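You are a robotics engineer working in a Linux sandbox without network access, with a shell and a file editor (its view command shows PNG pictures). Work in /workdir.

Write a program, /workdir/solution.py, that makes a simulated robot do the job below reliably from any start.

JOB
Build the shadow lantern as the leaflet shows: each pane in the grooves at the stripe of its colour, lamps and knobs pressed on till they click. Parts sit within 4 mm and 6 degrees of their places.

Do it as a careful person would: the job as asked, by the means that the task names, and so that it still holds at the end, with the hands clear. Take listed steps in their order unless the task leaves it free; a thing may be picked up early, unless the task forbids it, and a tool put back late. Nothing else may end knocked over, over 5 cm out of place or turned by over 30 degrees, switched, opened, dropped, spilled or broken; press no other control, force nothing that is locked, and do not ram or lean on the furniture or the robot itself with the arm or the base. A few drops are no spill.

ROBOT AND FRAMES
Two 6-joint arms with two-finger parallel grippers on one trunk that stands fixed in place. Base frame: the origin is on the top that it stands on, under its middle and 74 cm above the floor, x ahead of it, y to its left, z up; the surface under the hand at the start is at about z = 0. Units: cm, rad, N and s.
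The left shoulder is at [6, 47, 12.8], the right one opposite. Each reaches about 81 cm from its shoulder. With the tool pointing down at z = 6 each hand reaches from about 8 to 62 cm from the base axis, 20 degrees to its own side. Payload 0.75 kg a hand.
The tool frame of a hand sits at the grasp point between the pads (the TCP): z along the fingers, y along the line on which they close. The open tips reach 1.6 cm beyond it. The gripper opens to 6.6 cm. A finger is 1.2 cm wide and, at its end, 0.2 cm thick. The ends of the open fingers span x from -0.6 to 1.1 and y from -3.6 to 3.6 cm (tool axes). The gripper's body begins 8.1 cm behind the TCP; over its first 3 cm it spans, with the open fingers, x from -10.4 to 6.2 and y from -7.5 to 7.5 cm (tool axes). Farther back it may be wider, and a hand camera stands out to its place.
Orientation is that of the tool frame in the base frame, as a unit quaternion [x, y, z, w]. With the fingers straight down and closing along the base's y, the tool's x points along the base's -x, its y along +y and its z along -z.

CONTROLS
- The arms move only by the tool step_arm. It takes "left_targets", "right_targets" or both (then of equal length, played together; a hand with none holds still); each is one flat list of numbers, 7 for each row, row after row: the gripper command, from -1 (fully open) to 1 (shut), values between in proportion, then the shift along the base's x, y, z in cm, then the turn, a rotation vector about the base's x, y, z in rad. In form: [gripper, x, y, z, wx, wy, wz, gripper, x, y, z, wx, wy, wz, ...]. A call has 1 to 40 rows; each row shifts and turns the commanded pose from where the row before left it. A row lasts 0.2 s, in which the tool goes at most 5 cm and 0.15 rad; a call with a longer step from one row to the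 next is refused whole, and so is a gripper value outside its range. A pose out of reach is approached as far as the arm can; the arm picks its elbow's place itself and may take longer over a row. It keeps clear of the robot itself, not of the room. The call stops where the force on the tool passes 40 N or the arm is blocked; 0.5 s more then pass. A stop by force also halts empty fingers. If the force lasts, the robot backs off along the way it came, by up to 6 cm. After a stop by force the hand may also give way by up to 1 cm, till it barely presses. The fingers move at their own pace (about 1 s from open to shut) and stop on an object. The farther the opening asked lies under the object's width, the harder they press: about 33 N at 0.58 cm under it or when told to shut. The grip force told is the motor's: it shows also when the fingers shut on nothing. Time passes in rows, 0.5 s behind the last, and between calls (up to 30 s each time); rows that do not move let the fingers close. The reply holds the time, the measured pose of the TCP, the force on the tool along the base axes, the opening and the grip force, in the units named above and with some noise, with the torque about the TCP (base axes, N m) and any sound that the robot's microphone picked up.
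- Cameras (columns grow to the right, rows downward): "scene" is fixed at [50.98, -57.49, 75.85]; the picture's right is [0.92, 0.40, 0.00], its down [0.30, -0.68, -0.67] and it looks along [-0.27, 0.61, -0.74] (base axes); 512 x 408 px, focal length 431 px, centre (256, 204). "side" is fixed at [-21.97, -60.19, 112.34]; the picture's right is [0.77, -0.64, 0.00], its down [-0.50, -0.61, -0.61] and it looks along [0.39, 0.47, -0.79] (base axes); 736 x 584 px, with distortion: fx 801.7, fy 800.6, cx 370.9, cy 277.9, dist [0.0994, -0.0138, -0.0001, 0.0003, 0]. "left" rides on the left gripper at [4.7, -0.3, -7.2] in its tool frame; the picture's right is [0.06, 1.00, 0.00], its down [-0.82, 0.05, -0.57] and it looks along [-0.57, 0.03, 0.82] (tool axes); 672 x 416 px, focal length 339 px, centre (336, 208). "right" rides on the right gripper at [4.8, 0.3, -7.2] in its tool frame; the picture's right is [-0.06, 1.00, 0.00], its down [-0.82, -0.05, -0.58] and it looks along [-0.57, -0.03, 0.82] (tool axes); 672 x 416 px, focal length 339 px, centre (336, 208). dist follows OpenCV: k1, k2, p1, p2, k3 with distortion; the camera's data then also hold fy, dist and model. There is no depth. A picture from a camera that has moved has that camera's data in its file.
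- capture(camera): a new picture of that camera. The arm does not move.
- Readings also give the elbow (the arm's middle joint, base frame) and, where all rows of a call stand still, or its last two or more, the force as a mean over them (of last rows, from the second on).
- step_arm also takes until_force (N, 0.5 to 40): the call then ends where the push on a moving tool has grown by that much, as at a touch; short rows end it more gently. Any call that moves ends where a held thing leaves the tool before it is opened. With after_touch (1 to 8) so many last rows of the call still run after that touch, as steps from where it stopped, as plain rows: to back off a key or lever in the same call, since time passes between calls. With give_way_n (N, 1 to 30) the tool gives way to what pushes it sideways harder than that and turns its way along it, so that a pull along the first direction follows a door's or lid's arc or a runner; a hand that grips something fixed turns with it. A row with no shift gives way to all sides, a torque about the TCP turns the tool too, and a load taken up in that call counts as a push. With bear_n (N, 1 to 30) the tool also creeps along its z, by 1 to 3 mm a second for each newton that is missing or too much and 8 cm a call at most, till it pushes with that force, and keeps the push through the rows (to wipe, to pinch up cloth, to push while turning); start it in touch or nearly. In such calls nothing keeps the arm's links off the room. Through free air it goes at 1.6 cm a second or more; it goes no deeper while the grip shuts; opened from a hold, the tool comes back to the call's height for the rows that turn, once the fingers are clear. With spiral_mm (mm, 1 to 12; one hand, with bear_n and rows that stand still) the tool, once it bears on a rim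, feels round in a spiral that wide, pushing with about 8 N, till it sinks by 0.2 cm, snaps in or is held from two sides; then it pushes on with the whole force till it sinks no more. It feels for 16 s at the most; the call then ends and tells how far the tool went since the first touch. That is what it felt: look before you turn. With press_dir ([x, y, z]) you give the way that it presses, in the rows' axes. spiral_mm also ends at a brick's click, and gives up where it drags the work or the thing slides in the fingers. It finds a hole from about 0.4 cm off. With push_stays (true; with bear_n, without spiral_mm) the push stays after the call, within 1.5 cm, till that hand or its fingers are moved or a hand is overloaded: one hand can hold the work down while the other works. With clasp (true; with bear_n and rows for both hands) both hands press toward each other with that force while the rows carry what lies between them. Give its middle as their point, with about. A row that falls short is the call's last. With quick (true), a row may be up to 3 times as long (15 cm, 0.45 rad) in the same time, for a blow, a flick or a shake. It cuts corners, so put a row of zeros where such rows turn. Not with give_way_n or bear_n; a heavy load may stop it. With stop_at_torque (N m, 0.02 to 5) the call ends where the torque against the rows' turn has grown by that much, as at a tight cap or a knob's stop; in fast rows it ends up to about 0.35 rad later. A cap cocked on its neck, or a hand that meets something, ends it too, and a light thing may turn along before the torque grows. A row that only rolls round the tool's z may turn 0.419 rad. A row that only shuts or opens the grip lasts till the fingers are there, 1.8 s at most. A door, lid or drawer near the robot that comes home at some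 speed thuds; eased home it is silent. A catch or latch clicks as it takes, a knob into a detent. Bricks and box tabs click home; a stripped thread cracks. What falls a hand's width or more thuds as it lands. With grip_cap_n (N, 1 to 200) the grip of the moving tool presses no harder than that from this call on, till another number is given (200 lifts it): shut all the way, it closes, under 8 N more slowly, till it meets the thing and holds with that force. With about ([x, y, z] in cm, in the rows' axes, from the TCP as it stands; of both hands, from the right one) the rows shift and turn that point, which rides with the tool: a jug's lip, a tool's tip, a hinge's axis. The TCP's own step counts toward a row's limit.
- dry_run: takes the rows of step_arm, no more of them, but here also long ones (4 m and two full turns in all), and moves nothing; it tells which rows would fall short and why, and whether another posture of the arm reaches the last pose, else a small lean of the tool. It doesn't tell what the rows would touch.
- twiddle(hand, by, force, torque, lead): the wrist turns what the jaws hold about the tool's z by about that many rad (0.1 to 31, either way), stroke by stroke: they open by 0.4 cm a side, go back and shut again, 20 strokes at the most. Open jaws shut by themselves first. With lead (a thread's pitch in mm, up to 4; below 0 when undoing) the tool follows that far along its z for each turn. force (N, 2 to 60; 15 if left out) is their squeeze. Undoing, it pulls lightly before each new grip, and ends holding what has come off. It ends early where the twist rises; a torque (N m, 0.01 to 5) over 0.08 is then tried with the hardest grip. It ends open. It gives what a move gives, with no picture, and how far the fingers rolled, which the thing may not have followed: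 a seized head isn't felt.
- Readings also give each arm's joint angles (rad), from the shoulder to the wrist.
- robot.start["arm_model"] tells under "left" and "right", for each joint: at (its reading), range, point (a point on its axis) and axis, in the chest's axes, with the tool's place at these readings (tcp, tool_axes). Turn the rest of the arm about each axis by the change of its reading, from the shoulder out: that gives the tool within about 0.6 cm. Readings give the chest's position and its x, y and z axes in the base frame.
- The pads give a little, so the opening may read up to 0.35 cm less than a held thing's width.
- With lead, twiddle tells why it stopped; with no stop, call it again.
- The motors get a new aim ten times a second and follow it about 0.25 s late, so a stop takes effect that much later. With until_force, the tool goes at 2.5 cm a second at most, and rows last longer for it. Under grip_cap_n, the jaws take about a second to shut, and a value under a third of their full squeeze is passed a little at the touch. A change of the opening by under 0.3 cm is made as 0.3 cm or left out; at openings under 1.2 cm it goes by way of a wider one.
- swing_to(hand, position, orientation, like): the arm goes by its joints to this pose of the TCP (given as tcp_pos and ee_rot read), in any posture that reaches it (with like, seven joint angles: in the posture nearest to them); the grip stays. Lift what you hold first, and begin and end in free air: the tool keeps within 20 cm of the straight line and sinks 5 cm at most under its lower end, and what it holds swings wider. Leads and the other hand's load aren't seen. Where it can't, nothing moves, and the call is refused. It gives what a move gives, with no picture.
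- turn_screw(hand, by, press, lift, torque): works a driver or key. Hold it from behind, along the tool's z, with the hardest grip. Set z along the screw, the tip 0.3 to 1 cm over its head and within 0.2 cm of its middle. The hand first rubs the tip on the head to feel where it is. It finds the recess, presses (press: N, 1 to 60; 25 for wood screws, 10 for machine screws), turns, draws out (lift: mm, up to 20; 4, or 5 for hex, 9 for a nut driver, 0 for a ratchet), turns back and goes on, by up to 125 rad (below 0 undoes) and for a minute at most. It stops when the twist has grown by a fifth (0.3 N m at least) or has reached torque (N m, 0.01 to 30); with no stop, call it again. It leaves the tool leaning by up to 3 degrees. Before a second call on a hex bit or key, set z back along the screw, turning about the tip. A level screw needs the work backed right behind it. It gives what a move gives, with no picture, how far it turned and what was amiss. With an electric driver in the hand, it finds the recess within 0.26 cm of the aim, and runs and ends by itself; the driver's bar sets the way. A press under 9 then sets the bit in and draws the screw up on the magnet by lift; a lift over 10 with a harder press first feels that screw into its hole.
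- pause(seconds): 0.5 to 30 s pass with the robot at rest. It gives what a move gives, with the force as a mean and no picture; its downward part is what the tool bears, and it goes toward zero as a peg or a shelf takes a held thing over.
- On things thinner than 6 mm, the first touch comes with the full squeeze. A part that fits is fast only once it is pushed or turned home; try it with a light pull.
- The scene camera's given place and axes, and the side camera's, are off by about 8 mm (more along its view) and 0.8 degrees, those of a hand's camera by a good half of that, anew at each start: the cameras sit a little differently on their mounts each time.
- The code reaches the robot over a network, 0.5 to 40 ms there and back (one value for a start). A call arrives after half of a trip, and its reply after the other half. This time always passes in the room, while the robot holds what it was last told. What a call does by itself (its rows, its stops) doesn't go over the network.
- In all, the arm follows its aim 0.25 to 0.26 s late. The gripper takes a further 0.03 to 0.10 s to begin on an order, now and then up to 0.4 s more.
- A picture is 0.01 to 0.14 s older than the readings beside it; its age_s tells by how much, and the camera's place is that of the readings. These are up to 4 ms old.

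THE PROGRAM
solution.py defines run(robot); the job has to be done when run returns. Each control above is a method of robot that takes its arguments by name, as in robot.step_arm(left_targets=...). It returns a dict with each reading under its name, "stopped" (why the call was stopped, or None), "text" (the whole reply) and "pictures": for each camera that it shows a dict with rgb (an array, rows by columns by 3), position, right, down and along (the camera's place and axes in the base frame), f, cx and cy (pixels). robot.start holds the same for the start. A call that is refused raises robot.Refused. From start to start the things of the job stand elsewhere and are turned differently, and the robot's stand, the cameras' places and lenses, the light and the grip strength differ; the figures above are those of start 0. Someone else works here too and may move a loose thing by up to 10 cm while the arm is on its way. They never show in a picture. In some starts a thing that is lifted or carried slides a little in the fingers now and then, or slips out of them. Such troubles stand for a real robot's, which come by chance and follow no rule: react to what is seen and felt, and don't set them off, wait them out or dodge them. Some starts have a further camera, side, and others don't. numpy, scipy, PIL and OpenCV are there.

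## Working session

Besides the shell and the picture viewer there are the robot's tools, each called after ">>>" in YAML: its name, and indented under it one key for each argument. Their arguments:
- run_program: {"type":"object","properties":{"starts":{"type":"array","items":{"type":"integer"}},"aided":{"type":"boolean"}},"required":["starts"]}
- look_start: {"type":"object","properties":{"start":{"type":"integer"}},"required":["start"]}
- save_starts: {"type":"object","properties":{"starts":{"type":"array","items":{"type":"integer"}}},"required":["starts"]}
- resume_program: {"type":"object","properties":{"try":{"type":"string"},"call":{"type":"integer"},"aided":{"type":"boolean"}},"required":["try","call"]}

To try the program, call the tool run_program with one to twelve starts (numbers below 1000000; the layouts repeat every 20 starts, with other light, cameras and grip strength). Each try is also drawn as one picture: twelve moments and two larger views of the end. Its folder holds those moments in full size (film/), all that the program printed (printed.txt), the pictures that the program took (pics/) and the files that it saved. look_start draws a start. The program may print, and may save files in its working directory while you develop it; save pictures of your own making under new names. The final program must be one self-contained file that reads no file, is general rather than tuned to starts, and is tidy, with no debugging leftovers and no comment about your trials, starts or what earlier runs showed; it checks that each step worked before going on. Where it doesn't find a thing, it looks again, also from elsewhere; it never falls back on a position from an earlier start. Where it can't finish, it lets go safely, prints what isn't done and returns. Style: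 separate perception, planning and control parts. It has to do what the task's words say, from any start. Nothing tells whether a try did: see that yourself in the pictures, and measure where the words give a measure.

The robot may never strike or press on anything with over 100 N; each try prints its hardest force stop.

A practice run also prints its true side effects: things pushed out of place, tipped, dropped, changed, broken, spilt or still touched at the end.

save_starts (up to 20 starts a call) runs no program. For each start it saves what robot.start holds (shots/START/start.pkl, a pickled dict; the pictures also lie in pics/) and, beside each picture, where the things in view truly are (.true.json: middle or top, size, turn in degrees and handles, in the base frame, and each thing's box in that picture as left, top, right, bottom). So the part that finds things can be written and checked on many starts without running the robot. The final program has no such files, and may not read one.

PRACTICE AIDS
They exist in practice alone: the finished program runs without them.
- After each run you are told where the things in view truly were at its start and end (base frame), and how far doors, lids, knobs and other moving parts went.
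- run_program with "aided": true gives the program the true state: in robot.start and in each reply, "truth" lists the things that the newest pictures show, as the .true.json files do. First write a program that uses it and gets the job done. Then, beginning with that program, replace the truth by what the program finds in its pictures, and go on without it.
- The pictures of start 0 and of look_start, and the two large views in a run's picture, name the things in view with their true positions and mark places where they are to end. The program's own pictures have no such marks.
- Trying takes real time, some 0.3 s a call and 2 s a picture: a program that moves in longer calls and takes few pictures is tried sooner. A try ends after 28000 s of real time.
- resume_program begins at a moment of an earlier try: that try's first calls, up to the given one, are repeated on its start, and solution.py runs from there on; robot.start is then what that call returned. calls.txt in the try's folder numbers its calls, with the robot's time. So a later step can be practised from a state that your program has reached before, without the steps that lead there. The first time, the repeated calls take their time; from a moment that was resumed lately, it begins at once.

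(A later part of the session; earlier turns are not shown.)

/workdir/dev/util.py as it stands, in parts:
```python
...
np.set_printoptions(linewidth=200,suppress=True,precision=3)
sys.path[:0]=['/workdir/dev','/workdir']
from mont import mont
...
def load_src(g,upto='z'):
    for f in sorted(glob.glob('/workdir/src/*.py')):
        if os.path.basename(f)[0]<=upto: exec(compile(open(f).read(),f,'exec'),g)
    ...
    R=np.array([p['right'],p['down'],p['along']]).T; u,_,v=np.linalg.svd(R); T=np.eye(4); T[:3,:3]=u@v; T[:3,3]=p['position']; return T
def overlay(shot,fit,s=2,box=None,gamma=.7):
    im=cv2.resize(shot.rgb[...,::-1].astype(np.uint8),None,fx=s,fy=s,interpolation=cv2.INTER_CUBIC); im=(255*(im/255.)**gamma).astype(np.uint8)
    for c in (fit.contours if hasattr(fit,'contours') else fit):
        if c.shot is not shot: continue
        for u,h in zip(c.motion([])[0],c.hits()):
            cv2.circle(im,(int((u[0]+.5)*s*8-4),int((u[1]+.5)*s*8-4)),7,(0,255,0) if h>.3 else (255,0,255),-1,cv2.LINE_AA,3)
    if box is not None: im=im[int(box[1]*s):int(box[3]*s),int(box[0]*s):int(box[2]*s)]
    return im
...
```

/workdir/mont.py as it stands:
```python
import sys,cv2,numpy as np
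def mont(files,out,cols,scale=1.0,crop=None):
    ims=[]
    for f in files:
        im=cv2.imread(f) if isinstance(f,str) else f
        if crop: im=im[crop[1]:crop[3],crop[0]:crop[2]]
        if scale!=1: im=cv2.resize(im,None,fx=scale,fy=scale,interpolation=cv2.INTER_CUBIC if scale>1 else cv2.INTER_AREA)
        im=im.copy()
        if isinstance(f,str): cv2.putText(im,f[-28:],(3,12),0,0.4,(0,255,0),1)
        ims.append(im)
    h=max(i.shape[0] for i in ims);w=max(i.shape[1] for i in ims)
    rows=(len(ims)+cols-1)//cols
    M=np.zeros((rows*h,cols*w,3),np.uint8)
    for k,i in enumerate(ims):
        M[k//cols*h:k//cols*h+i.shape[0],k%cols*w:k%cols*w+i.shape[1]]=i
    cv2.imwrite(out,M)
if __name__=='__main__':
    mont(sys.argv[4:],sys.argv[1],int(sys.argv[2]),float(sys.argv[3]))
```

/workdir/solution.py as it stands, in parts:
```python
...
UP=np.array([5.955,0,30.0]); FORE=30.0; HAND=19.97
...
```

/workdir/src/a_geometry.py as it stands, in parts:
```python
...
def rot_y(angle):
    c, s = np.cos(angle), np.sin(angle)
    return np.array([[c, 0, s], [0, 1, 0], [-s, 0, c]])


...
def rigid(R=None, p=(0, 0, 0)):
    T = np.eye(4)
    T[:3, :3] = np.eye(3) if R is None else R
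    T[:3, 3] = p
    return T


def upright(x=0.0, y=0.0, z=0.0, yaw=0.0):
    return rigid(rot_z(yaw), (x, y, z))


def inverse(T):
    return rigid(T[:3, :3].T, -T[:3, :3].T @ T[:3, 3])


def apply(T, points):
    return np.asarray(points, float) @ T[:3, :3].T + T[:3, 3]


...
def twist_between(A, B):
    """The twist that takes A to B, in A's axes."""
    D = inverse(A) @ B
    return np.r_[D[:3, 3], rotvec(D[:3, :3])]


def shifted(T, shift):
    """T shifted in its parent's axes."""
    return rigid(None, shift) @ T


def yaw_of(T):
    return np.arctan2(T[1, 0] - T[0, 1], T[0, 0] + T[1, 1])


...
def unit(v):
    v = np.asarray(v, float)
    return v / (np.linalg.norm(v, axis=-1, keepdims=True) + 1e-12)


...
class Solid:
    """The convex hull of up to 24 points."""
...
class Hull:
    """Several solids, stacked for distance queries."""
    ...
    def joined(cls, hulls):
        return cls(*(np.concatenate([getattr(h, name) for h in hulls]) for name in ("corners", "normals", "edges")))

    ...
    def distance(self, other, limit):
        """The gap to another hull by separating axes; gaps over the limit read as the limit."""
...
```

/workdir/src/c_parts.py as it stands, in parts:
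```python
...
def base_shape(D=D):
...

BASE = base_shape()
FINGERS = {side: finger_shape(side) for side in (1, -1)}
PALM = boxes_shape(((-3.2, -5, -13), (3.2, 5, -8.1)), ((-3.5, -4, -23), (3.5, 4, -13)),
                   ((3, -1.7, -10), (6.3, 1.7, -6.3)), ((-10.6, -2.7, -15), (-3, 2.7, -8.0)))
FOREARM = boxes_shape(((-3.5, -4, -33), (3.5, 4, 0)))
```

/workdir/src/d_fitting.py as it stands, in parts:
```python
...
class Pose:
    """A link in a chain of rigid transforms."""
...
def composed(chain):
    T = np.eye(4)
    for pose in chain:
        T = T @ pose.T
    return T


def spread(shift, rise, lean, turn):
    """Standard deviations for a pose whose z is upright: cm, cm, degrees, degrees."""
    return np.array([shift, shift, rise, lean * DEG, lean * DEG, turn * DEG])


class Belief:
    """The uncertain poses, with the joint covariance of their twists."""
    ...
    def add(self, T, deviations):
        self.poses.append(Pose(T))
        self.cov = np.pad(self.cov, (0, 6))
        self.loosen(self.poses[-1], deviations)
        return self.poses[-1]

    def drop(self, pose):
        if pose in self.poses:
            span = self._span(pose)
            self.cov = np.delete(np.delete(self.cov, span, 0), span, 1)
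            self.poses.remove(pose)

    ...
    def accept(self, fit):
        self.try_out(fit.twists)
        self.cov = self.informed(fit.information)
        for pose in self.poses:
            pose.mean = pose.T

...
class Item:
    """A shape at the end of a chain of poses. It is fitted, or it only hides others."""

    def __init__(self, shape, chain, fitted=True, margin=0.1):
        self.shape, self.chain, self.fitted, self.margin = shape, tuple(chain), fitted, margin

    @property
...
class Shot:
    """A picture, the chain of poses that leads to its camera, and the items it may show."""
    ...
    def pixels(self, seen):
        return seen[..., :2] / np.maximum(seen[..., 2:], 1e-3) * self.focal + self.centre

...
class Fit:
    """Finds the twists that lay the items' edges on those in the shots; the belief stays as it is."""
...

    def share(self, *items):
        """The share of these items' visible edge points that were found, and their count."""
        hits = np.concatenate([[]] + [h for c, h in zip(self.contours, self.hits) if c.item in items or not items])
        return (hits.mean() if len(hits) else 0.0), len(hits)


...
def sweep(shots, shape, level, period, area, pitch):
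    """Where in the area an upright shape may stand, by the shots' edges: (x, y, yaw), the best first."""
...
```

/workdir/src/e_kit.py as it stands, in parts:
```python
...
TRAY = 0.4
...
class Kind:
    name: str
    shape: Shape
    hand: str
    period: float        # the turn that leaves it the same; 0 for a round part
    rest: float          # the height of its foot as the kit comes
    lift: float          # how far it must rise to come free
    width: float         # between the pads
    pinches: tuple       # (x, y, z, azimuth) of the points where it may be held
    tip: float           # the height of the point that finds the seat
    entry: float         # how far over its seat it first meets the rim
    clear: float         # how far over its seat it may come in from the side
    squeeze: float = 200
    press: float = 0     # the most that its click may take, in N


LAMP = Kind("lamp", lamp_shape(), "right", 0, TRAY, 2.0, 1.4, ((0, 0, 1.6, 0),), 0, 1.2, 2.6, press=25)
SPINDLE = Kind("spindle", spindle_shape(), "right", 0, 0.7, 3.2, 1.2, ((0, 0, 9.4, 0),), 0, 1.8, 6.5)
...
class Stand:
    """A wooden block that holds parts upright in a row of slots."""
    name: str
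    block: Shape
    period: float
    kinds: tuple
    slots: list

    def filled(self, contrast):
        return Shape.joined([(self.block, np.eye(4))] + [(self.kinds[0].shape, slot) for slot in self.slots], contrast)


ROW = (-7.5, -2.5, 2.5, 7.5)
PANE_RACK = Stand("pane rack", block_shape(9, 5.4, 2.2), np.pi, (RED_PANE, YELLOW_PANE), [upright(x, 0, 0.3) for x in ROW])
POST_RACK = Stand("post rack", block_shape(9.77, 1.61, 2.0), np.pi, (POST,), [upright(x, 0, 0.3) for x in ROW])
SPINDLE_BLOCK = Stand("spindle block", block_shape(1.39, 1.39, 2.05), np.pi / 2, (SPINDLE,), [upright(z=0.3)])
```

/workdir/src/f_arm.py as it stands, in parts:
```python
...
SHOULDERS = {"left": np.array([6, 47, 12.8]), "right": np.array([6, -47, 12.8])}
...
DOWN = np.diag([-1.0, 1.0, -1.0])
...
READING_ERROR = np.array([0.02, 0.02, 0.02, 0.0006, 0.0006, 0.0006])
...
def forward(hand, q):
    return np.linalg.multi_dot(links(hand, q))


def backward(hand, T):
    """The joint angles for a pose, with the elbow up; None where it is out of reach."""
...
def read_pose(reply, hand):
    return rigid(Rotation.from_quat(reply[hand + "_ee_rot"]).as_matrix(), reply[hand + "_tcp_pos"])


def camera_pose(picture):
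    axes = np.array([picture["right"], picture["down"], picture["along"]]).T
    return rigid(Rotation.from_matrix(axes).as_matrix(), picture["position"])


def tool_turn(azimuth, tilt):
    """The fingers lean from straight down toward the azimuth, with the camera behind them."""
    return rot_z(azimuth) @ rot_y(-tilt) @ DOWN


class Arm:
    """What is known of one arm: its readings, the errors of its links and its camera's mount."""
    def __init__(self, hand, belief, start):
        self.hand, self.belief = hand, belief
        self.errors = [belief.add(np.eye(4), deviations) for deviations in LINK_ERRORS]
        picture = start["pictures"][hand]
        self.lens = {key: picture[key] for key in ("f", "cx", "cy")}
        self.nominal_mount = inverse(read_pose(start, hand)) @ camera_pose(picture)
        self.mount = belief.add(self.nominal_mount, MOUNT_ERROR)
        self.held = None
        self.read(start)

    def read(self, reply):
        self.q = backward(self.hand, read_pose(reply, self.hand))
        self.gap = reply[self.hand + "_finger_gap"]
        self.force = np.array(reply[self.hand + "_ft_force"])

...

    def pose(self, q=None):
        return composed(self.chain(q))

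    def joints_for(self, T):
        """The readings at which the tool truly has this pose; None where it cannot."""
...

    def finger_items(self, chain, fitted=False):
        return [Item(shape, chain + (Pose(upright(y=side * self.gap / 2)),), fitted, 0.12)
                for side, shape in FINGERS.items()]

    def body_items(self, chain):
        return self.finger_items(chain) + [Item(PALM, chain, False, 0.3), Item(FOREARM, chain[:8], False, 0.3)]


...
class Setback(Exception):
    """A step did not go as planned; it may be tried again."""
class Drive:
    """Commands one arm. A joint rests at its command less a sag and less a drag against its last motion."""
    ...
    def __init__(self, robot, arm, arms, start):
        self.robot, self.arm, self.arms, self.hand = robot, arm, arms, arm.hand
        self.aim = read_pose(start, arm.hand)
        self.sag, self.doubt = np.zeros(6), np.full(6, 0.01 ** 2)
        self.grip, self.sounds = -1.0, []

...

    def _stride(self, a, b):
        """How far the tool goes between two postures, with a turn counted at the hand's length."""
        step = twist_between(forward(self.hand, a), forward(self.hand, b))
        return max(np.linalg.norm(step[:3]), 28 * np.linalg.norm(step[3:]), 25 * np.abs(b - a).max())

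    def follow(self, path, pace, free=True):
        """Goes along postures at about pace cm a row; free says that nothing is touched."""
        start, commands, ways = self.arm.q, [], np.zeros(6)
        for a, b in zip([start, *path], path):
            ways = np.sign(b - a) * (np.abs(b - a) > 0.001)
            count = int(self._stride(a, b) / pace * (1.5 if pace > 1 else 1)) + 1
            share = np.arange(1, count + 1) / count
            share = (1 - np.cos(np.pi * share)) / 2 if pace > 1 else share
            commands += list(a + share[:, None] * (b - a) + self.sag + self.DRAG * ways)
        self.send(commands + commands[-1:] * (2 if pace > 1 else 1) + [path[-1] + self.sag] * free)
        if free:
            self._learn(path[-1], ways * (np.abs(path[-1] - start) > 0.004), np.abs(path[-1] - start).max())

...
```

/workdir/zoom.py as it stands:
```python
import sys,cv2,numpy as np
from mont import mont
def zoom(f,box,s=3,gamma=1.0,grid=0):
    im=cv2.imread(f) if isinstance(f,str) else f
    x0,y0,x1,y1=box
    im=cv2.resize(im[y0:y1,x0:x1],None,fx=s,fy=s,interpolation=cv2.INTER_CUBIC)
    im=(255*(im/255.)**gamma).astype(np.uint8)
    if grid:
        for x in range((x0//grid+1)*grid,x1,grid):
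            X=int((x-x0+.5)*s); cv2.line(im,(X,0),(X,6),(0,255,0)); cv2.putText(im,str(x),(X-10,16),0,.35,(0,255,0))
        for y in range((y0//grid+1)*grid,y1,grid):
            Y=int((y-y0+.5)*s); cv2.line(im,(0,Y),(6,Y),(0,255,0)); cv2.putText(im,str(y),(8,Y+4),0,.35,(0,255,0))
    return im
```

```bash
cd /workdir; python3 - <<'E'
import re
def sub(f,a,b,n=1):
    s=open(f).read(); assert a in s,(f,a); open(f,'w').write(s.replace(a,b) if n==0 else s.replace(a,b,n))
f='src/d_fitting.py'
sub(f,'''    def __init__(self, shape, chain, fitted=True, margin=0.1):
        self.shape, self.chain, self.fitted, self.margin = shape, tuple(chain), fitted, margin
''','''    def __init__(self, shape, chain, fitted=True, margin=0.1, owner=None):
        self.shape, self.chain, self.fitted, self.margin, self.owner = shape, tuple(chain), fitted, margin, owner
''')
sub(f,'''    def share(self, *items):
        """The share of these items' visible edge points that were found, and their count."""
        hits = np.concatenate([[]] + [h for c, h in zip(self.contours, self.hits) if c.item in items or not items])
''','''    def share(self, *owners):
        """The share of these owners' visible edge points that were found, and their count."""
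        hits = np.concatenate([[]] + [h for c, h in zip(self.contours, self.hits) if c.item.owner in owners])
''')
f='src/e_kit.py'
sub(f,'    block: Shape\n','    shape: Shape\n    hand: str\n')
sub(f,'(self.block, np.eye(4))','(self.shape, np.eye(4))')
sub(f,'2.2), np.pi,','2.2), "right", np.pi,'); sub(f,'2.0), np.pi,','2.0), "left", np.pi,'); sub(f,'2.05), np.pi / 2,','2.05), "right", np.pi / 2,')
sub(f,'''    lift: float          # how far it must rise to come free
    width: float         # between the pads
    pinches: tuple       # (x, y, z, azimuth) of the points where it may be held
    tip: float           # the height of the point that finds the seat
    entry: float         # how far over its seat it first meets the rim
    clear: float         # how far over its seat it may come in from the side
''','''    lift: float = 0      # how far it must rise to come free
    width: float = 0     # between the pads
    pinches: tuple = ()  # (x, y, z, azimuth) of the points where it may be held
    tip: float = 0       # the height of the point that finds the seat
    entry: float = 0     # how far over its seat it first meets the rim
    clear: float = 0     # how far over its seat it may come in from the side
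''')
sub(f,'LAMP = Kind','BASE = Kind("base", base_shape(), "right", np.pi, 0)\nLAMP = Kind')
sub('src/c_parts.py','BASE = base_shape()\n','')
f='src/f_arm.py'
s=open(f).read(); i=s.index('\n\n# ====',s.index('def body_items')); open('src/i_drive.py','w').write(s[i:]); open(f,'w').write(s[:i])
sub(f,'''        self.held = None
        self.read(start)
''','''        self.jitters, self.noted = [], None
        self.read(start)
''')
sub(f,'''    def pose(self, q=None):''','''    def stance(self):
        """The chain for the present readings, with their small error as an uncertain pose."""
        if self.noted is None or np.abs(self.q - self.noted[0]).max() > 0.0025:
            self.jitters.append(self.belief.add(np.eye(4), READING_ERROR))
            if len(self.jitters) > 6:
                self.belief.drop(self.jitters.pop(0))
            self.noted = self.q, self.chain() + (self.jitters[-1],)
        return self.noted[1]

    def pose(self, q=None):''')
s=open(f).read(); i=s.index('    def finger_items')
open(f,'w').write(s[:i]+'''    def items(self, chain):
        fingers = [Item(shape, chain + (Pose(upright(y=side * self.gap / 2)),), False, 0.12, self)
                   for side, shape in FINGERS.items()]
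        return fingers + [Item(PALM, chain, False, 0.3), Item(FOREARM, chain[:8], False, 0.3)]
''')
E
cat > src/g_scene.py <<'E'


# ======================================================================================
# Perception 4: the scene, and finding things in it
# ======================================================================================

AREAS = {"base": ((10, 42), (-14, 10)), "right": ((7, 47), (-48, -8)), "left": ((7, 47), (-2, 42))}
SEEN = 0.55  # the share of a thing's edges that must be found for it to count as seen


class Thing:
    """Something that stands on the table, sits on another thing or is held by an arm."""

    def __init__(self, kind):
        self.kind, self.parent, self.pose, self.offset = kind, None, None, None

    def chain(self, stances=None):
        if isinstance(self.parent, Arm):
            above = stances[self.parent] if stances else self.parent.chain()
        else:
            above = self.parent.chain(stances) if self.parent else ()
        return above + (self.pose, self.offset)

    @property
    def T(self):
        return composed(self.chain())

    @property
    def on_parent(self):
        return self.pose.T @ self.offset.T

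    @property
    def middle(self):
        corners = self.kind.shape.corners
        return apply(self.T, (corners.min(0) + corners.max(0)) / 2)

    def hull(self):
        return self.kind.shape.hull.at(self.T)


class Scene:
    """All that is known of the arms and the things."""

    def __init__(self, robot):
        self.robot, self.belief = robot, Belief()
        self.arms = {hand: Arm(hand, self.belief, robot.start) for hand in SHOULDERS}
        self.things, self.base, self.surveyed = [], None, False

    def other(self, arm):
        return next(other for other in self.arms.values() if other is not arm)

    def on(self, parent):
        return [thing for thing in self.things if thing.parent is parent]

    def put(self, thing, T, deviations, parent=None, offset=np.eye(4)):
        """Enters a thing at an uncertain pose on its parent, followed by a fixed offset."""
        self.belief.drop(thing.pose)
        thing.parent, thing.pose, thing.offset = parent, self.belief.add(T, deviations), Pose(offset)
        if thing not in self.things:
            self.things.append(thing)
        return thing

    def forget(self, thing):
        for child in self.on(thing):
            self.forget(child)
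        self.belief.drop(thing.pose)
        self.things.remove(thing)

    def photograph(self, arm):
        picture = self.robot.capture(camera=arm.hand)["pictures"][arm.hand]
        arm.q = backward(arm.hand, camera_pose(picture) @ inverse(arm.nominal_mount))
        return self._shot(picture, arm, {each: each.stance() for each in self.arms.values()})

    def imagine(self, arm, q):
        """The shot, without a picture, that an arm would take in some posture."""
        other = self.other(arm)
        return self._shot(arm.lens, arm, {arm: arm.chain(q), other: other.stance()})

    def _shot(self, picture, arm, stances):
        shot = Shot(picture, stances[arm] + (arm.mount,))
        shot.arm, shot.stances = arm, stances
        shot.bodies = [item for each, chain in stances.items() for item in each.items(chain)]
        return shot

    def stage(self, shots, subjects):
        """Fills the shots with all that is known; the subjects (things, or an arm for its fingers) are fitted."""
        for shot in shots:
            shot.items = shot.bodies + [Item(t.kind.shape, t.chain(shot.stances), owner=t) for t in self.things]
            for item in shot.items:
                item.fitted = item.owner in subjects

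    def study(self, shots, subjects, method=Fit):
        """Corrects the belief by the subjects that are seen. Gives each one's share of found edges and their count."""
        subjects, found = list(subjects), {}
        while subjects:
            self.stage(shots, subjects)
            fit = method(self.belief, shots)
            found.update({subject: fit.share(subject) for subject in subjects})
            doubtful = [subject for subject in subjects if found[subject][1] and found[subject][0] < SEEN]
            if not doubtful:
                self.belief.accept(fit)
                break
            subjects.remove(min(doubtful, key=found.get))
        return found

    def vacant(self, hull, allowed=0.3):
        return all(hull.distance(thing.hull(), 1) > -allowed for thing in self.things)

    def find(self, kind, shots, area, count=1, slack=0.5):
        """Looks for free-standing things of a kind and enters those it is sure of."""
        self.stage(shots, ())
        found = []
        for x, y, yaw, _ in sweep(shots, kind.shape, kind.rest, kind.period, area, 0.3 if kind.clear < 3 and 0 < kind.width < 2 else 0.45):
            T = upright(x, y, kind.rest, yaw)
            if len(found) < count and self.vacant(kind.shape.hull.at(T)):
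                thing = self.put(Thing(kind), T, spread(slack, 0.06, 0.3, 4 * slack * bool(kind.period)))
                share, points = self.study(shots, [thing], search)[thing]
                print("   ", kind.name, T[:2, 3].round(1), round(_, 2), round(share, 2), points)
                if share >= SEEN and points >= 12:
                    found.append(thing)
                else:
                    self.forget(thing)
        return found

    def find_stand(self, stand, shots, area):
        """Looks for a stand and enters it with the parts in its slots."""
        self.stage(shots, ())
        filled = Kind(stand.name, stand.filled(WARM if len(stand.kinds) > 1 else RED), stand.hand, stand.period, TRAY)
        holder = next(iter(self.find(filled, shots, area)), None)
        if holder:
            holder.kind = stand
            parts = [self.put(Thing(stand.kinds[0]), slot, spread(0.06, 0.04, 1, 1), holder) for slot in stand.slots]
            for part in parts:
                part.kind = max(stand.kinds, key=lambda kind: self._likeness(part, kind, shots))
            print("      ", [(p.kind.name, np.round(v, 2)) for p, v in self.study(shots, parts).items()])
        return holder

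    def _likeness(self, thing, kind, shots):
        thing.kind = kind
        self.stage(shots, [thing])
        return Fit(self.belief, shots, (3, 2)).share(thing)[0]
E
cat > src/h_planning.py <<'E'


# ======================================================================================
# Planning: free space, routes, viewpoints and grasps
# ======================================================================================

PINCH = np.array([0.35, 0, 1.0])  # the middle of the pads in the tool's frame
ROOM = 1.6                        # the gap kept on the way
TABLE = Solid(list(itertools.product((-60, 120), (-120, 120), (-20, TRAY))))
TRUNK = Solid(list(itertools.product((-15, 5.5), (-5.5, 5.5), (0, 70))))
UNSEEN = Solid(list(itertools.product((8, 50), (-48, 42), (0, 16))))


def leaflet_solid(foot):
    """The leaflet leans back from just behind the parts."""
    return Solid([(x, y, z) for y in (-45, 45) for x, z in ((foot, 0), (foot + 14.4, 32), (foot + 30, 32), (foot + 30, 0))])


def hand_hull(gap):
    fingers = [shape.hull.at(upright(y=side * gap / 2)) for side, shape in FINGERS.items()]
    return Hull.joined(fingers + [PALM.hull])


class Space:
    """The room that one arm has among the things and the other arm, as they are now."""

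    def __init__(self, scene, arm, without=(), alone=False):
        self.arm, other = arm, scene.other(arm)
        standing = [thing for thing in scene.things if not isinstance(thing.parent, Arm) and thing not in without]
        furniture = [TABLE, TRUNK, leaflet_solid(scene.depth + 2)] + [UNSEEN] * (not scene.surveyed)
        self.fixed = Hull.joined([Hull.of(furniture)] + [thing.hull() for thing in standing])
        self.hand = self._loaded(scene, arm)
        self.other = None if alone else self._body(other, self._loaded(scene, other), other.q)

    @staticmethod
    def _loaded(scene, arm):
        return Hull.joined([hand_hull(arm.gap)] + [t.kind.shape.hull.at(t.on_parent) for t in scene.on(arm)])

    @staticmethod
    def _body(arm, hand, q):
        chain = arm.chain(q)
        return Hull.joined([hand.at(composed(chain)), FOREARM.hull.at(composed(chain[:8]))])

    def clearance(self, q, hand=None, limit=ROOM):
        body = self._body(self.arm, hand or self.hand, q)
        gap = body.distance(self.fixed, limit)
        return gap if self.other is None else min(gap, body.distance(self.other, limit + 2) - 2)

    def _detours(self, q):
        T = self.arm.pose(q)
        inward = unit((SHOULDERS[self.arm.hand] - T[:3, 3]) * (1, 1, 0))
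        poses = [shifted(T, rise * UP + back * inward) for rise, back in ((4, 0), (9, 0), (15, 3), (4, 8), (12, 12), (20, 16))]
        return [q for q in map(self.arm.joints_for, poses) if q is not None]

    def route(self, goal):
        """Postures that lead to the goal with room to spare, by the cheapest way that proves free."""
        start, side = self.arm.q, np.sign(SHOULDERS[self.arm.hand][1])
        hubs = [self.arm.joints_for(rigid(tool_turn(-side * azimuth, 0.4), (x, side * y, z)))
                for x, y, z, azimuth in ((25, 22, 28, 0.9), (30, 35, 27, 0.4), (24, 8, 33, 1.1), (22, 25, 38, 0.9))]
        nodes = [start, goal] + [q for q in self._detours(start) + self._detours(goal) + hubs
                                 if q is not None and self.clearance(q) >= ROOM]
        ends = [(self.arm.pose(q), self.clearance(q)) for q in (start, goal)]

        def free(a, b):
            count = int(stride(self.arm.hand, a, b) / 1.2) + 1
            for k in sorted(range(1, count), key=lambda k: -(k & -k)):
                q = a + (b - a) * k / count
                T = self.arm.pose(q)
                need = min(gap + 0.2 * np.linalg.norm(T[:3, 3] - end[:3, 3]) for end, gap in ends)
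                if self.clearance(q) < min(ROOM, need) - 0.1:
                    return False
            return True

        queue, reached = [(0.0, (0,))], set()
        while queue:
            cost, way = heapq.heappop(queue)
            if way[-1] in reached or len(way) > 1 and not free(nodes[way[-2]], nodes[way[-1]]):
                continue
            if way[-1] == 1:
                return [nodes[k] for k in way[1:]]
            reached.add(way[-1])
            for k in set(range(len(nodes))) - reached:
                heapq.heappush(queue, (cost + 4 + stride(self.arm.hand, nodes[way[-1]], nodes[k]), way + (k,)))
        raise Setback(f"the {self.arm.hand} arm has no free way")


def stride(hand, a, b):
    """How far the tool goes between two postures, with a turn counted at the hand's length."""
    step = twist_between(forward(hand, a), forward(hand, b))
    return max(np.linalg.norm(step[:3]), 28 * np.linalg.norm(step[3:]), 25 * np.abs(b - a).max())


def bearing(arm, point):
    x, y, _ = point - SHOULDERS[arm.hand]
    return np.arctan2(y, x)


def viewpoint(arm, target, swing, tilt, distance):
    """The posture that shows the target over the fingertips; swing and tilt are in degrees."""
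    R = tool_turn(bearing(arm, target) + swing * DEG, tilt * DEG)
    eye = target - distance * R @ rot_y(-22 * DEG) @ UP
    return arm.joints_for(rigid(R, eye - R @ arm.mount.T[:3, 3]))
E
python3 - <<'E'
import os
os.chdir('/workdir')
def sub(f,a,b,n=1):
    s=open(f).read(); assert a in s,(f,a); open(f,'w').write(s.replace(a,b) if n==0 else s.replace(a,b,n))
sub('src/g_scene.py','self.things, self.base, self.surveyed = [], None, False','self.things, self.base, self.surveyed, self.depth = [], None, False, 36')
f='src/i_drive.py'
s=open(f).read(); i=s.index('    def _stride'); j=s.index('    def follow'); s=s[:i]+s[j:]
s=s.replace('self._stride(a, b)','stride(self.hand, a, b)').replace('self.sag, self.doubt = np.zeros(6),','self.sag, self.doubt = self.SAG.copy(),')
s=s.replace("self.aim = read_pose(start, arm.hand)","self.aim = rigid(DOWN, start[arm.hand + \"_tcp_pos\"])")
open(f,'w').write(s)
E
cat > dev/harness.py <<'E'
# ---- development harness (appended to the program for practice runs only)
import pickle as _pk, time as _time, traceback as _tb, sys as _sys, io as _io, os as _os
np.set_printoptions(linewidth=200, suppress=True, precision=3)
class Logged:
    def __init__(s, robot):
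        s.r=robot; s.start=robot.start; s.Refused=robot.Refused; s.log=[]; s.n=0; s.truth={}; s.note(robot.start)
    def note(s,rep):
        for t in rep.get('truth') or []: pass
        if rep.get('truth'): s.truth=rep['truth']
    def __getattr__(s,name):
        f=getattr(s.r,name)
        def call(**kw):
            rep=f(**kw); s.n+=1; s.note(rep); s.last=rep
            r=dict(rep); r['pictures']={c:{k:v for k,v in p.items() if k!='rgb'} for c,p in (rep.get('pictures') or {}).items()}
            s.log.append((s.n,name,kw,r)); return rep
        return call
    def save(s):
        st=dict(s.start); st['pictures']={c:{k:v for k,v in p.items() if k!='rgb'} for c,p in (st.get('pictures') or {}).items()}
        _pk.dump((st,s.log),open('log.pkl','wb'))
def _consts():
    return {n:v for n,v in globals().items() if isinstance(v,(Kind,Stand,Shape,type)) and not n.startswith('_')}
def dump_state(obj,robot,name):
    ids={id(v):n for n,v in _consts().items() if not isinstance(v,type) or v.__module__==Kind.__module__}
    class P(_pk.Pickler):
        def persistent_id(s,o):
            return 'robot' if o is robot else ids.get(id(o))
    with open(name,'wb') as f: P(f).dump(obj)
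def load_state(name,robot):
    class U(_pk.Unpickler):
        def persistent_load(s,n): return robot if n=='robot' else globals()[n]
    return U(open(name,'rb')).load()
E
cat > dev/build.py <<'E'
import sys,glob
s=''.join(open(f).read() for f in sorted(glob.glob('/workdir/src/*.py')))
for x in sys.argv[1:]: s+='\n\n'+open(f'/workdir/dev/{x}.py').read()
open('/workdir/solution.py','w').write(s); compile(s,'solution.py','exec'); print(len(s.splitlines()),'lines')
E
cat > dev/t1.py <<'E'
from util import *; load_src(globals())
import time
class R: pass
r=R(); r.start=pickle.load(open('shots/0/start.pkl','rb'))
sc=Scene(r)
for h,side in(('right',-1),('left',1)):
    a=sc.arms[h]; sp=Space(sc,a)
    print(h,a.q,sp.clearance(a.q,limit=10))
    for tg in[(26,-3,2),(36,-1,2),(16,0,2),(22,side*22,2),(35,side*22,4),(28,side*33,2),(30,side*12,2)]:
        print(tg)
        for sw,ti,d in[(0,5,34),(0,15,36),(0,25,40),(-45,10,34),(45,10,34),(-45,25,40),(45,25,40),(-80,5,33),(80,5,33)]:
            q=viewpoint(a,np.array(tg,float),sw,ti,d)
            print('   ',sw,ti,d,None if q is None else (q.round(2),a.pose(q)[:3,3].round(1),round(Space(sc,a,alone=True).clearance(q,limit=10),1)))
t=time.time(); [sp.clearance(a.q) for _ in range(100)]; print((time.time()-t)*10,'ms')
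E
python3 dev/t1.py 2>&1 | sed 's/array//g;s/np.float64//g' | head -80
```

```text
right [1.068 0.381 0.98  0.    1.797 1.064] 6.991078375592075
(26, -3, 2)
    0 5 34 (([ 1.13,  0.03,  1.45,  0.  ,  1.58, -0.01]), ([ 22.2, -12.2,  25.7]), (7.9))
    0 15 36 (([ 1.13, -0.26,  1.79,  0.  ,  1.35, -0.01]), ([ 20.1, -16.9,  25.2]), (7.3))
    0 25 40 (([ 1.12, -0.6 ,  2.1 ,  0.01,  1.2 , -0.02]), ([ 17.3, -23.1,  24.9]), (7.0))
    -45 10 34 (([ 1.42,  0.09,  1.4 , -0.15,  1.56,  1.06]), ([14.9, -7.6, 24.7]), (1.2))
    45 10 34 (([ 0.85,  0.12,  1.37,  0.15,  1.57, -1.07]), ([ 30.6, -14.1,  24.7]), (6.9))
    -45 25 40 (([ 1.82, -0.06,  1.64, -0.43,  1.52,  1.47]), ([  5.7, -11. ,  24.9]), (-1.7))
    45 25 40 (([ 0.47, -0.04,  1.61,  0.43,  1.52, -1.47]), ([ 34. , -23.3,  24.9]), (7.0))
    -80 5 33 (([ 1.38,  0.44,  0.88, -0.09,  1.82,  1.61]), ([16.7, -1. , 24.8]), (3.8))
    80 5 33 (([ 0.91,  0.48,  0.82,  0.09,  1.85, -1.61]), ([34.1, -8.1, 24.8]), (7.0))
(36, -1, 2)
    0 5 34 (([ 0.98,  0.27,  1.12,  0.  ,  1.66, -0.01]), ([30.9, -9.6, 25.7]), (7.9))
    0 15 36 (([ 0.98, -0.04,  1.57,  0.  ,  1.36, -0.01]), ([ 28. , -13.9,  25.2]), (7.3))
    0 25 40 (([ 0.98, -0.37,  1.94,  0.01,  1.14, -0.02]), ([ 24.4, -19.5,  24.9]), (7.0))
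    -45 10 34 (([ 1.23,  0.33,  1.06, -0.15,  1.65,  1.01]), ([24.3, -3.8, 24.7]), (6.9))
    45 10 34 (([ 0.74,  0.36,  1.02,  0.15,  1.67, -1.01]), ([ 38.8, -12.7,  24.7]), (3.5))
    -45 25 40 (([ 1.56,  0.12,  1.42, -0.43,  1.51,  1.36]), ([14.7, -5.9, 24.9]), (-1.8))
    45 25 40 (([ 0.42,  0.14,  1.38,  0.43,  1.52, -1.36]), ([ 40.9, -22.3,  24.9]), (1.2))
    -80 5 33 None
    80 5 33 None
(16, 0, 2)
    0 5 34 (([ 1.35,  0.02,  1.46,  0.  ,  1.58, -0.01]), ([14.3, -9.8, 25.7]), (2.0))
    0 15 36 (([ 1.35, -0.27,  1.8 ,  0.  ,  1.35, -0.01]), ([ 13.2, -14.9,  25.2]), (6.6))
    0 25 40 (([ 1.34, -0.61,  2.1 ,  0.01,  1.21, -0.02]), ([ 11.8, -21.5,  24.9]), (7.0))
    -45 10 34 (([ 1.64,  0.08,  1.41, -0.15,  1.56,  1.06]), ([ 6.1, -6.9, 24.7]), (-5.9))
    45 10 34 (([ 1.07,  0.11,  1.39,  0.15,  1.57, -1.07]), ([22.9, -9.9, 24.7]), (6.9))
    -45 25 40 (([ 2.04, -0.07,  1.65, -0.43,  1.52,  1.47]), ([ -2.1, -12.2,  24.9]), (0.1))
    45 25 40 (([ 0.68, -0.05,  1.62,  0.43,  1.52, -1.47]), ([ 28.2, -18.1,  24.9]), (7.0))
    -80 5 33 (([ 1.6 ,  0.43,  0.91, -0.09,  1.81,  1.61]), ([ 6.5, -0. , 24.8]), (-6.2))
    80 5 33 (([ 1.13,  0.47,  0.84,  0.09,  1.84, -1.61]), ([25. , -3.2, 24.8]), (7.0))
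(22, -22, 2)
    0 5 34 (([ 0.98, -0.59,  2.01,  0.  ,  1.63, -0.02]), ([ 16.9, -30.6,  25.7]), (7.9))
    0 15 36 (([ 0.96, -0.89,  2.19,  0.01,  1.58, -0.04]), ([ 14.1, -35. ,  25.2]), (7.3))
    0 25 40 None
    -45 10 34 (([ 1.53, -0.48,  1.98, -0.17,  1.6 ,  1.3 ]), ([ 10.3, -24.9,  24.7]), (6.9))
    45 10 34 (([ 0.47, -0.46,  1.96,  0.17,  1.59, -1.31]), ([ 24.9, -33.7,  24.7]), (6.9))
    -45 25 40 (([ 2.21, -0.44,  1.99, -0.4 ,  1.76,  1.95]), ([  0.7, -27. ,  24.9]), (9.2))
    45 25 40 (([-0.2 , -0.42,  1.98,  0.4 ,  1.75, -1.94]), ([ 27. , -43.3,  24.9]), (7.0))
    -80 5 33 (([ 1.39, -0.21,  1.74, -0.09,  1.63,  1.78]), ([ 13.1, -18.7,  24.8]), (7.0))
    80 5 33 (([ 0.62, -0.19,  1.72,  0.09,  1.63, -1.77]), ([ 29.3, -28.2,  24.8]), (7.0))
(35, -22, 4)
    0 5 34 (([ 0.7 , -0.3 ,  1.72,  0.  ,  1.63, -0.01]), ([ 27.7, -28.8,  27.7]), (9.9))
    0 15 36 (([ 0.69, -0.58,  1.98,  0.01,  1.49, -0.02]), ([ 23.8, -32.2,  27.2]), (9.3))
    0 25 40 (([ 0.67, -0.93,  2.18,  0.02,  1.46, -0.04]), ([ 18.7, -36.6,  26.9]), (9.0))
    -45 10 34 (([ 1.09, -0.22,  1.69, -0.16,  1.6 ,  1.15]), ([ 23. , -21.5,  26.7]), (8.9))
    45 10 34 (([ 0.33, -0.2 ,  1.67,  0.16,  1.6 , -1.16]), ([ 34.5, -34. ,  26.7]), (8.9))
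    -45 25 40 (([ 1.62, -0.3 ,  1.81, -0.44,  1.68,  1.66]), ([ 13.2, -20.8,  26.9]), (7.4))
    45 25 40 (([-0.19, -0.27,  1.79,  0.44,  1.67, -1.65]), ([ 33.8, -43.8,  26.9]), (9.0))
    -80 5 33 (([ 1.01,  0.07,  1.36, -0.09,  1.73,  1.68]), ([ 27.4, -16.3,  26.8]), (9.0))
    80 5 33 (([ 0.42,  0.09,  1.33,  0.09,  1.73, -1.68]), ([ 40.2, -30. ,  26.8]), (3.3))
(28, -33, 2)
    0 5 34 (([ 0.54, -0.71,  2.08,  0.  ,  1.69, -0.03]), ([ 19.8, -38.7,  25.7]), (7.9))
    0 15 36 (([ 0.5 , -1.01,  2.22,  0.02,  1.67, -0.06]), ([ 15.4, -41.4,  25.2]), (7.3))
    0 25 40 None
    -45 10 34 (([ 1.19, -0.58,  2.04, -0.17,  1.65,  1.39]), ([ 16.2, -30.8,  24.7]), (6.9))
    45 10 34 (([-0.06, -0.56,  2.03,  0.17,  1.64, -1.4 ]), ([ 25.8, -44.8,  24.7]), (6.9))
    -45 25 40 (([ 1.93, -0.47,  2.02, -0.37,  1.83,  2.1 ]), ([  6.6, -28.6,  24.9]), (7.0))
    45 25 40 (([-0.78, -0.45,  2.  ,  0.38,  1.82, -2.08]), ([ 23.6, -54.4,  24.9]), (8.8))
    -80 5 33 (([ 1.  , -0.32,  1.84, -0.08,  1.64,  1.83]), ([ 21.3, -26.2,  24.8]), (7.0))
    80 5 33 (([ 0.14, -0.3 ,  1.82,  0.08,  1.64, -1.82]), ([ 32. , -41.7,  24.8]), (7.0))
(30, -12, 2)
    0 5 34 (([ 0.96, -0.17,  1.67,  0.  ,  1.56, -0.01]), ([ 24.7, -20.4,  25.7]), (7.9))
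    0 15 36 (([ 0.95, -0.45,  1.96,  0.  ,  1.38, -0.02]), ([ 21.7, -24.7,  25.2]), (7.3))
    0 25 40 (([ 0.94, -0.8 ,  2.2 ,  0.01,  1.3 , -0.03]), ([ 17.9, -30.2,  24.9]), (7.0))
    -45 10 34 (([ 1.3 , -0.1 ,  1.63, -0.16,  1.53,  1.12]), ([ 18.3, -14.6,  24.7]), (6.9))
    45 10 34 (([ 0.63, -0.07,  1.61,  0.16,  1.54, -1.12]), ([ 32.6, -23.7,  24.7]), (6.9))
    -45 25 40 (([ 1.77, -0.21,  1.79, -0.44,  1.56,  1.59]), ([  8.6, -16.4,  24.9]), (3.8))
    45 25 40 (([ 0.17, -0.18,  1.77,  0.44,  1.56, -1.59]), ([ 34.4, -33.4,  24.9]), (7.0))
    -80 5 33 (([ 1.24,  0.2 ,  1.25, -0.09,  1.7 ,  1.65]), ([21.2, -8.4, 24.8]), (7.0))
    80 5 33 (([ 0.7 ,  0.23,  1.21,  0.09,  1.71, -1.65]), ([ 37.1, -18.4,  24.8]), (6.0))
left [-0.675 -0.01   1.436  0.003  1.725 -0.671] 8.856007285645884
(26, -3, 2)
    0 5 34 (([-1.18,  0.22,  1.19, -0.  ,  1.64,  0.01]), ([22.5,  6.5, 25.6]), (7.8))
    0 15 36 (([-1.18, -0.08,  1.62, -0.  ,  1.35,  0.01]), ([20.6, 11.3, 25.1]), (7.2))
    0 25 40 (([-1.18, -0.41,  1.98, -0.01,  1.14,  0.01]), ([18.1, 17.5, 24.8]), (6.9))
    -45 10 34 (([-0.93,  0.31,  1.1 , -0.15,  1.64,  1.02]), ([31.1,  8. , 24.6]), (6.8))
    45 10 34 (([-1.44,  0.29,  1.13,  0.15,  1.63, -1.02]), ([15. ,  2.1, 24.6]), (1.0))
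    -45 25 40 (([-0.6 ,  0.11,  1.43, -0.43,  1.52,  1.38]), ([34.9, 17.1, 24.8]), (6.4))
    45 25 40 (([-1.78,  0.09,  1.46,  0.43,  1.51, -1.38]), ([ 5.9,  5.9, 24.8]), (-6.7))
```

```bash
cd /workdir; cat > src/j_survey.py <<'E'


# ======================================================================================
# Control 2: looking around
# ======================================================================================

# Viewpoints as (swing, tilt, distance); the swing is outward for positive values.
BASE_VIEWS = [(0, 5, 34), (50, 22, 37), (-35, 8, 34), (80, 5, 33), (0, 25, 38), (25, 12, 35)]
TRAY_VIEWS = {"right": [((20, -24, 2), 20, 5, 32), ((30, -32, 2), -45, 10, 33), ((35, -22, 4), 45, 10, 32), ((26, -22, 2), -50, 10, 33)],
              "left": [((22, 26, 2), 0, 5, 32), ((24, 16, 2), 45, 10, 33), ((37, 20, 4), 45, 15, 34), ((34, 18, 3), -30, 10, 33)]}
REST_VIEWS = [(0, 28, 43), (20, 25, 43), (0, 20, 45), (40, 20, 45)]
STANDS = (PANE_RACK, POST_RACK, SPINDLE_BLOCK)
LOOSE = {DRUM: 1, FRAME: 1, WHEEL: 1, LAMP: 2, KNOB: 4}


class Surveyor:
    """Moves the cameras about to find the base and the parts."""

    def __init__(self, robot):
        self.scene = Scene(robot)
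        arms = list(self.scene.arms.values())
        self.drives = {arm: Drive(robot, arm, arms, robot.start) for arm in arms}

    def go(self, arm, q):
        if np.abs(q - arm.q).max() > 0.01:
            self.drives[arm].follow(Space(self.scene, arm).route(q), 3.5)

    def face(self, arm, target, views):
        """Brings the camera to the first of these viewpoints that is free; says whether there was one."""
        space, outward = Space(self.scene, arm), -np.sign(SHOULDERS[arm.hand][1])
        for swing, tilt, distance in views:
            q = viewpoint(arm, np.array(target, float), outward * swing, tilt, distance)
            if q is not None and space.clearance(q) >= ROOM:
                self.go(arm, q)
                return True
        return False

    def site(self):
        base = self.scene.base
        return base.middle if base else np.append(np.mean(AREAS["base"], 1), DECK)

    def rest(self, arm):
        """Draws an arm back to its own side, from where it overlooks the base."""
        if not self.face(arm, self.site(), REST_VIEWS):
            raise Setback(f"the {arm.hand} arm cannot draw back")

    def calibrate(self, arm):
        """Learns the arm's errors from the base and the fingers as its camera sees them."""
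        scene, sightings = self.scene, 0
        for view in BASE_VIEWS:
            if sightings < 3 and self.face(arm, self.site(), [view]):
                shots = [scene.photograph(arm)]
                print(arm.hand, "fingers", np.round(scene.study(shots, [arm], search if not sightings else Fit)[arm], 2))
                if scene.base is None:
                    scene.base = next(iter(scene.find(BASE, shots, AREAS["base"], slack=1.0)), None)
                    sightings += scene.base is not None
                else:
                    found = scene.study(shots, [scene.base], search)[scene.base]
                    print(arm.hand, "base", np.round(found, 2))
                    sightings += found[0] >= SEEN
        if sightings < 2:
            raise Setback(f"the {arm.hand} camera does not find the base")

    def missing(self, arm):
        kinds = [thing.kind for thing in self.scene.things]
        wanted = {**dict.fromkeys(STANDS, 1), **LOOSE}
        return {kind: n - kinds.count(kind) for kind, n in wanted.items() if kind.hand == arm.hand and n > kinds.count(kind)}

    def scan(self, arm):
        """Looks over the arm's side, again from elsewhere while something is missing."""
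        for turn in (0, 30, -25):
            if not self.missing(arm):
                break
            shots = [self.scene.photograph(arm) for target, swing, tilt, distance in TRAY_VIEWS[arm.hand]
                     if self.face(arm, target, [(swing + turn, tilt, distance), (turn, 5, distance + 2)])]
            for kind, count in self.missing(arm).items():
                if kind in STANDS:
                    self.scene.find_stand(kind, shots, AREAS[arm.hand])
                else:
                    self.scene.find(kind, shots, AREAS[arm.hand], count)

    def survey(self):
        scene = self.scene
        for hand in ("right", "left"):
            arm = scene.arms[hand]
            self.rest(scene.other(arm))
            self.calibrate(arm)
            self.scan(arm)
        scene.surveyed = True
        scene.depth = max(thing.hull().high[:, 0].max() for thing in scene.things)
E
cat > dev/x_survey.py <<'E'
def run(robot):
    robot=Logged(robot); t=_time.time()
    try:
        job=Surveyor(robot); job.survey()
        for th in job.scene.things: print(th.kind.name, th.middle.round(2), round(np.degrees(yaw_of(th.T)),1))
        dump_state(job,robot,'s0.pkl')
    except Exception: print(_tb.format_exc())
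    print('time',_time.time()-t, __name__, _os.getcwd(), _os.path.exists('/workdir/src'))
    robot.save()
E
python3 dev/build.py harness x_survey
```

```text
1394 lines
```

>>> run_program:
  starts: [0]
  aided: true

```text
start 0: the program ran to its end; ended at 44 s after 13 calls; force stops 0; side effects: none; picture: runs/008_start0/film.png
truly, at the start (base frame, cm): lantern base middle [31.1, -4.4, 1.9], turned 171.0 degrees; bamboo spindle middle [37.0, -34.5, 7.2], turned -90.0 degrees; picture drum middle [28.0, -34.5, 3.9], turned -90.0 degrees; vane wheel middle [19.0, -33.5, 1.7], turned -90.0 degrees; lantern post middle [39.5, 25.0, 8.2], turned -90.0 degrees; lantern post middle [39.5, 20.0, 8.2], turned -90.0 degrees; lantern post middle [39.5, 15.0, 8.2], turned -90.0 degrees; lantern post middle [39.5, 10.0, 8.2], turned -90.0 degrees; red lantern pane middle [24.9, -23.0, 6.1], turned -90.0 degrees; yellow lantern pane middle [29.9, -23.0, 6.1], turned -90.0 degrees; red lantern pane middle [34.9, -23.0, 6.1], turned -90.0 degrees; yellow lantern pane middle [39.9, -23.0, 6.1], turned -90.0 degrees; lantern top frame middle [24.5, 12.8, 1.6], turned -90.0 degrees; little lamp middle [18.0, -19.0, 1.8], turned -90.0 degrees; little lamp middle [18.0, -23.5, 1.8], turned -90.0 degrees; gold knob middle [18.5, 26.0, 1.7], turned -90.0 degrees
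truly, at the end (base frame, cm): lantern base middle [31.1, -4.4, 1.9], turned 171.0 degrees; bamboo spindle middle [37.0, -34.5, 7.2], turned -90.0 degrees; picture drum middle [28.0, -34.5, 3.9], turned -90.0 degrees; vane wheel middle [19.0, -33.5, 1.7], turned -90.0 degrees; lantern post middle [39.5, 25.0, 8.2], turned -90.0 degrees; lantern post middle [39.5, 20.0, 8.2], turned -90.0 degrees; lantern post middle [39.5, 15.0, 8.2], turned -90.0 degrees; lantern post middle [39.5, 10.0, 8.2], turned -90.0 degrees; red lantern pane middle [24.9, -23.0, 6.1], turned -90.0 degrees; yellow lantern pane middle [29.9, -23.0, 6.1], turned -90.0 degrees; red lantern pane middle [34.9, -23.0, 6.1], turned -90.0 degrees; yellow lantern pane middle [39.9, -23.0, 6.1], turned -90.0 degrees; lantern top frame middle [24.5, 12.8, 1.6], turned -90.0 degrees; little lamp middle [18.0, -19.0, 1.8], turned -90.0 degrees; little lamp middle [18.0, -23.5, 1.8], turned -90.0 degrees; gold knob middle [18.5, 26.0, 1.7], turned -90.0 degrees
right fingers [0. 0.]
right fingers [0. 0.]
right fingers [0. 0.]
right fingers [0. 0.]
right fingers [0. 0.]
right fingers [0. 0.]
Traceback (most recent call last):
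  File "solution.py", line 1389, in run
    job=Surveyor(robot); job.survey()
                         ~~~~~~~~~~^^
  File "solution.py", line 1347, in survey
    self.calibrate(arm)
    ~~~~~~~~~~~~~~^^^^^
  File "solution.py", line 1322, in calibrate
    raise Setback(f"the {arm.hand} camera does not find the base")
<run_path>.Setback: the right camera does not find the base

time 49.088576793670654 <run_path> /workdir/runs/008_start0 True
```

```bash
cd /workdir; python3 - <<'E'
import os
def sub(f,a,b,n=1):
    s=open(f).read(); assert a in s,(f,a); open(f,'w').write(s.replace(a,b) if n==0 else s.replace(a,b,n))
sub('src/f_arm.py','''    def items(self, chain):
        fingers = [Item(shape, chain + (Pose(upright(y=side * self.gap / 2)),), False, 0.12, self)
                   for side, shape in FINGERS.items()]
        return fingers + [Item(PALM, chain, False, 0.3), Item(FOREARM, chain[:8], False, 0.3)]
''','''    def items(self, chain, own_view):
        fingers = [Item(shape, chain + (Pose(upright(y=side * self.gap / 2)),), False, 0.12, self)
                   for side, shape in FINGERS.items()]
        return fingers if own_view else fingers + [Item(PALM, chain, False, 0.3), Item(FOREARM, chain[:8], False, 0.3)]
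''')
sub('src/g_scene.py','each.items(chain)]','each.items(chain, each is arm)]')
s=open('dev/util.py').read()
s=s[:s.index('def overlay')]+'''def sub(f,a,b,n=1):
    s=open(f).read(); assert a in s,(f,a); open(f,'w').write(s.replace(a,b) if n==0 else s.replace(a,b,n))
def overlay(shot,fit,s=2,box=None,gamma=.7,hull=False):
    im=cv2.resize(shot.rgb[...,::-1].astype(np.uint8),None,fx=s,fy=s,interpolation=cv2.INTER_CUBIC); im=(255*(im/255.)**gamma).astype(np.uint8)
    for c in (fit.contours if hasattr(fit,'contours') else fit):
        if c.shot is not shot: continue
        T=shot.placed[c.item]; px=shot.pixels(c.points@T[:3,:3].T+T[:3,3])
        for u,h in zip(px,c.hits()):
            cv2.circle(im,(int((u[0]+.5)*s*8-4),int((u[1]+.5)*s*8-4)),7,(0,255,0) if h>.3 else (255,0,255),-1,cv2.LINE_AA,3)
    if box is not None: im=im[max(0,int(box[1]*s)):int(box[3]*s),max(0,int(box[0]*s)):int(box[2]*s)]
    return im
class Replay:
    """serves a logged try: exact=True call by call, else the readings just before each next picture"""
    Refused=Exception
    def __init__(s,run,exact=False,first=0):
        s.dir=glob.glob(f'/workdir/runs/{run}')[0]; s.start,s.log=pickle.load(open(s.dir+'/log.pkl','rb')); s.k=first; s.exact=exact
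        s.files=sorted(f for f in glob.glob(s.dir+'/pics/*.png') if not os.path.basename(f).startswith('000_'))
        caps=[i for i,e in enumerate(s.log) if e[1]=='capture']; s.file=dict(zip(caps,s.files[len(s.files)-len(caps):])); s.truth=s.start.get('truth')
    def nextcap(s):
        while s.log[s.k][1]!='capture': s.k+=1
    def step_arm(s,**kw):
        if s.exact: s.k+=1; return s.log[s.k-1][3]
        j=s.k
        while j<len(s.log) and s.log[j][1]!='capture': j+=1
        while s.log[j-1][1]=='capture': j-=1
        return s.log[j-1][3]
    def capture(s,camera):
        s.nextcap(); rep=s.log[s.k][3]; assert camera in rep['pictures'],('camera differs',s.k)
        p=dict(rep['pictures'][camera]); p['rgb']=cv2.imread(s.file[s.k])[...,::-1]; s.k+=1; s.lastfile=s.file[s.k-1]
        return dict(rep,pictures={camera:p})
'''
open('dev/util.py','w').write(s)
E
cat > dev/t2.py <<'E'
from util import *; load_src(globals())
import time
r=Replay(sys.argv[1]); t=time.time()
job=Surveyor(r)
try: job.survey()
except Exception as e: import traceback; traceback.print_exc()
for th in job.scene.things: print(th.kind.name, th.middle.round(2), round(np.degrees(yaw_of(th.T)),1))
print(time.time()-t)
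E
python3 dev/t2.py 008_start0 2>&1 | tail -30; python3 dev/build.py harness x_survey
```

```text
Traceback (most recent call last):
  File "/workdir/dev/t2.py", line 5, in <module>
    try: job.survey()
         ~~~~~~~~~~^^
  File "/workdir/src/j_survey.py", line 88, in survey
    self.scan(arm)
    ~~~~~~~~~^^^^^
  File "/workdir/src/j_survey.py", line 74, in scan
    shots = [self.scene.photograph(arm) for target, swing, tilt, distance in TRAY_VIEWS[arm.hand]
             ~~~~~~~~~~~~~~~~~~~~~^^^^^
  File "/workdir/src/g_scene.py", line 70, in photograph
    picture = self.robot.capture(camera=arm.hand)["pictures"][arm.hand]
              ~~~~~~~~~~~~~~~~~~^^^^^^^^^^^^^^^^^
  File "/workdir/dev/util.py", line 41, in capture
    s.nextcap(); rep=s.log[s.k][3]; assert camera in rep['pictures'],('camera differs',s.k)
    ~~~~~~~~~^^
  File "/workdir/dev/util.py", line 33, in nextcap
    while s.log[s.k][1]!='capture': s.k+=1
          ~~~~~^^^^^
IndexError: list index out of range
right fingers [ 0.99 96.  ]
    base [30.7 -4.5] 0.5 0.96 388
right fingers [ 0.97 96.  ]
right base [  0.95 411.  ]
right fingers [ 0.91 96.  ]
right base [  0.97 385.  ]
base [31.19 -4.31  1.9 ] 170.9
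4.051246166229248
1394 lines
```

```bash
cd /workdir; cat > dev/x_survey.py <<'E'
def run(robot):
    robot=Logged(robot); t=_time.time(); so=_sys.stdout; _sys.stdout=open('out.txt','w',buffering=1)
    try:
        job=Surveyor(robot); job.survey()
        for th in job.scene.things: print(th.kind.name, th.middle.round(2), round(np.degrees(yaw_of(th.T)),1))
        dump_state(job,robot,'s0.pkl')
    except Exception: print(_tb.format_exc())
    _sys.stdout=so
    print('time',_time.time()-t, len(job.scene.things))
    robot.save()
E
python3 dev/build.py harness x_survey
```

```text
1395 lines
```

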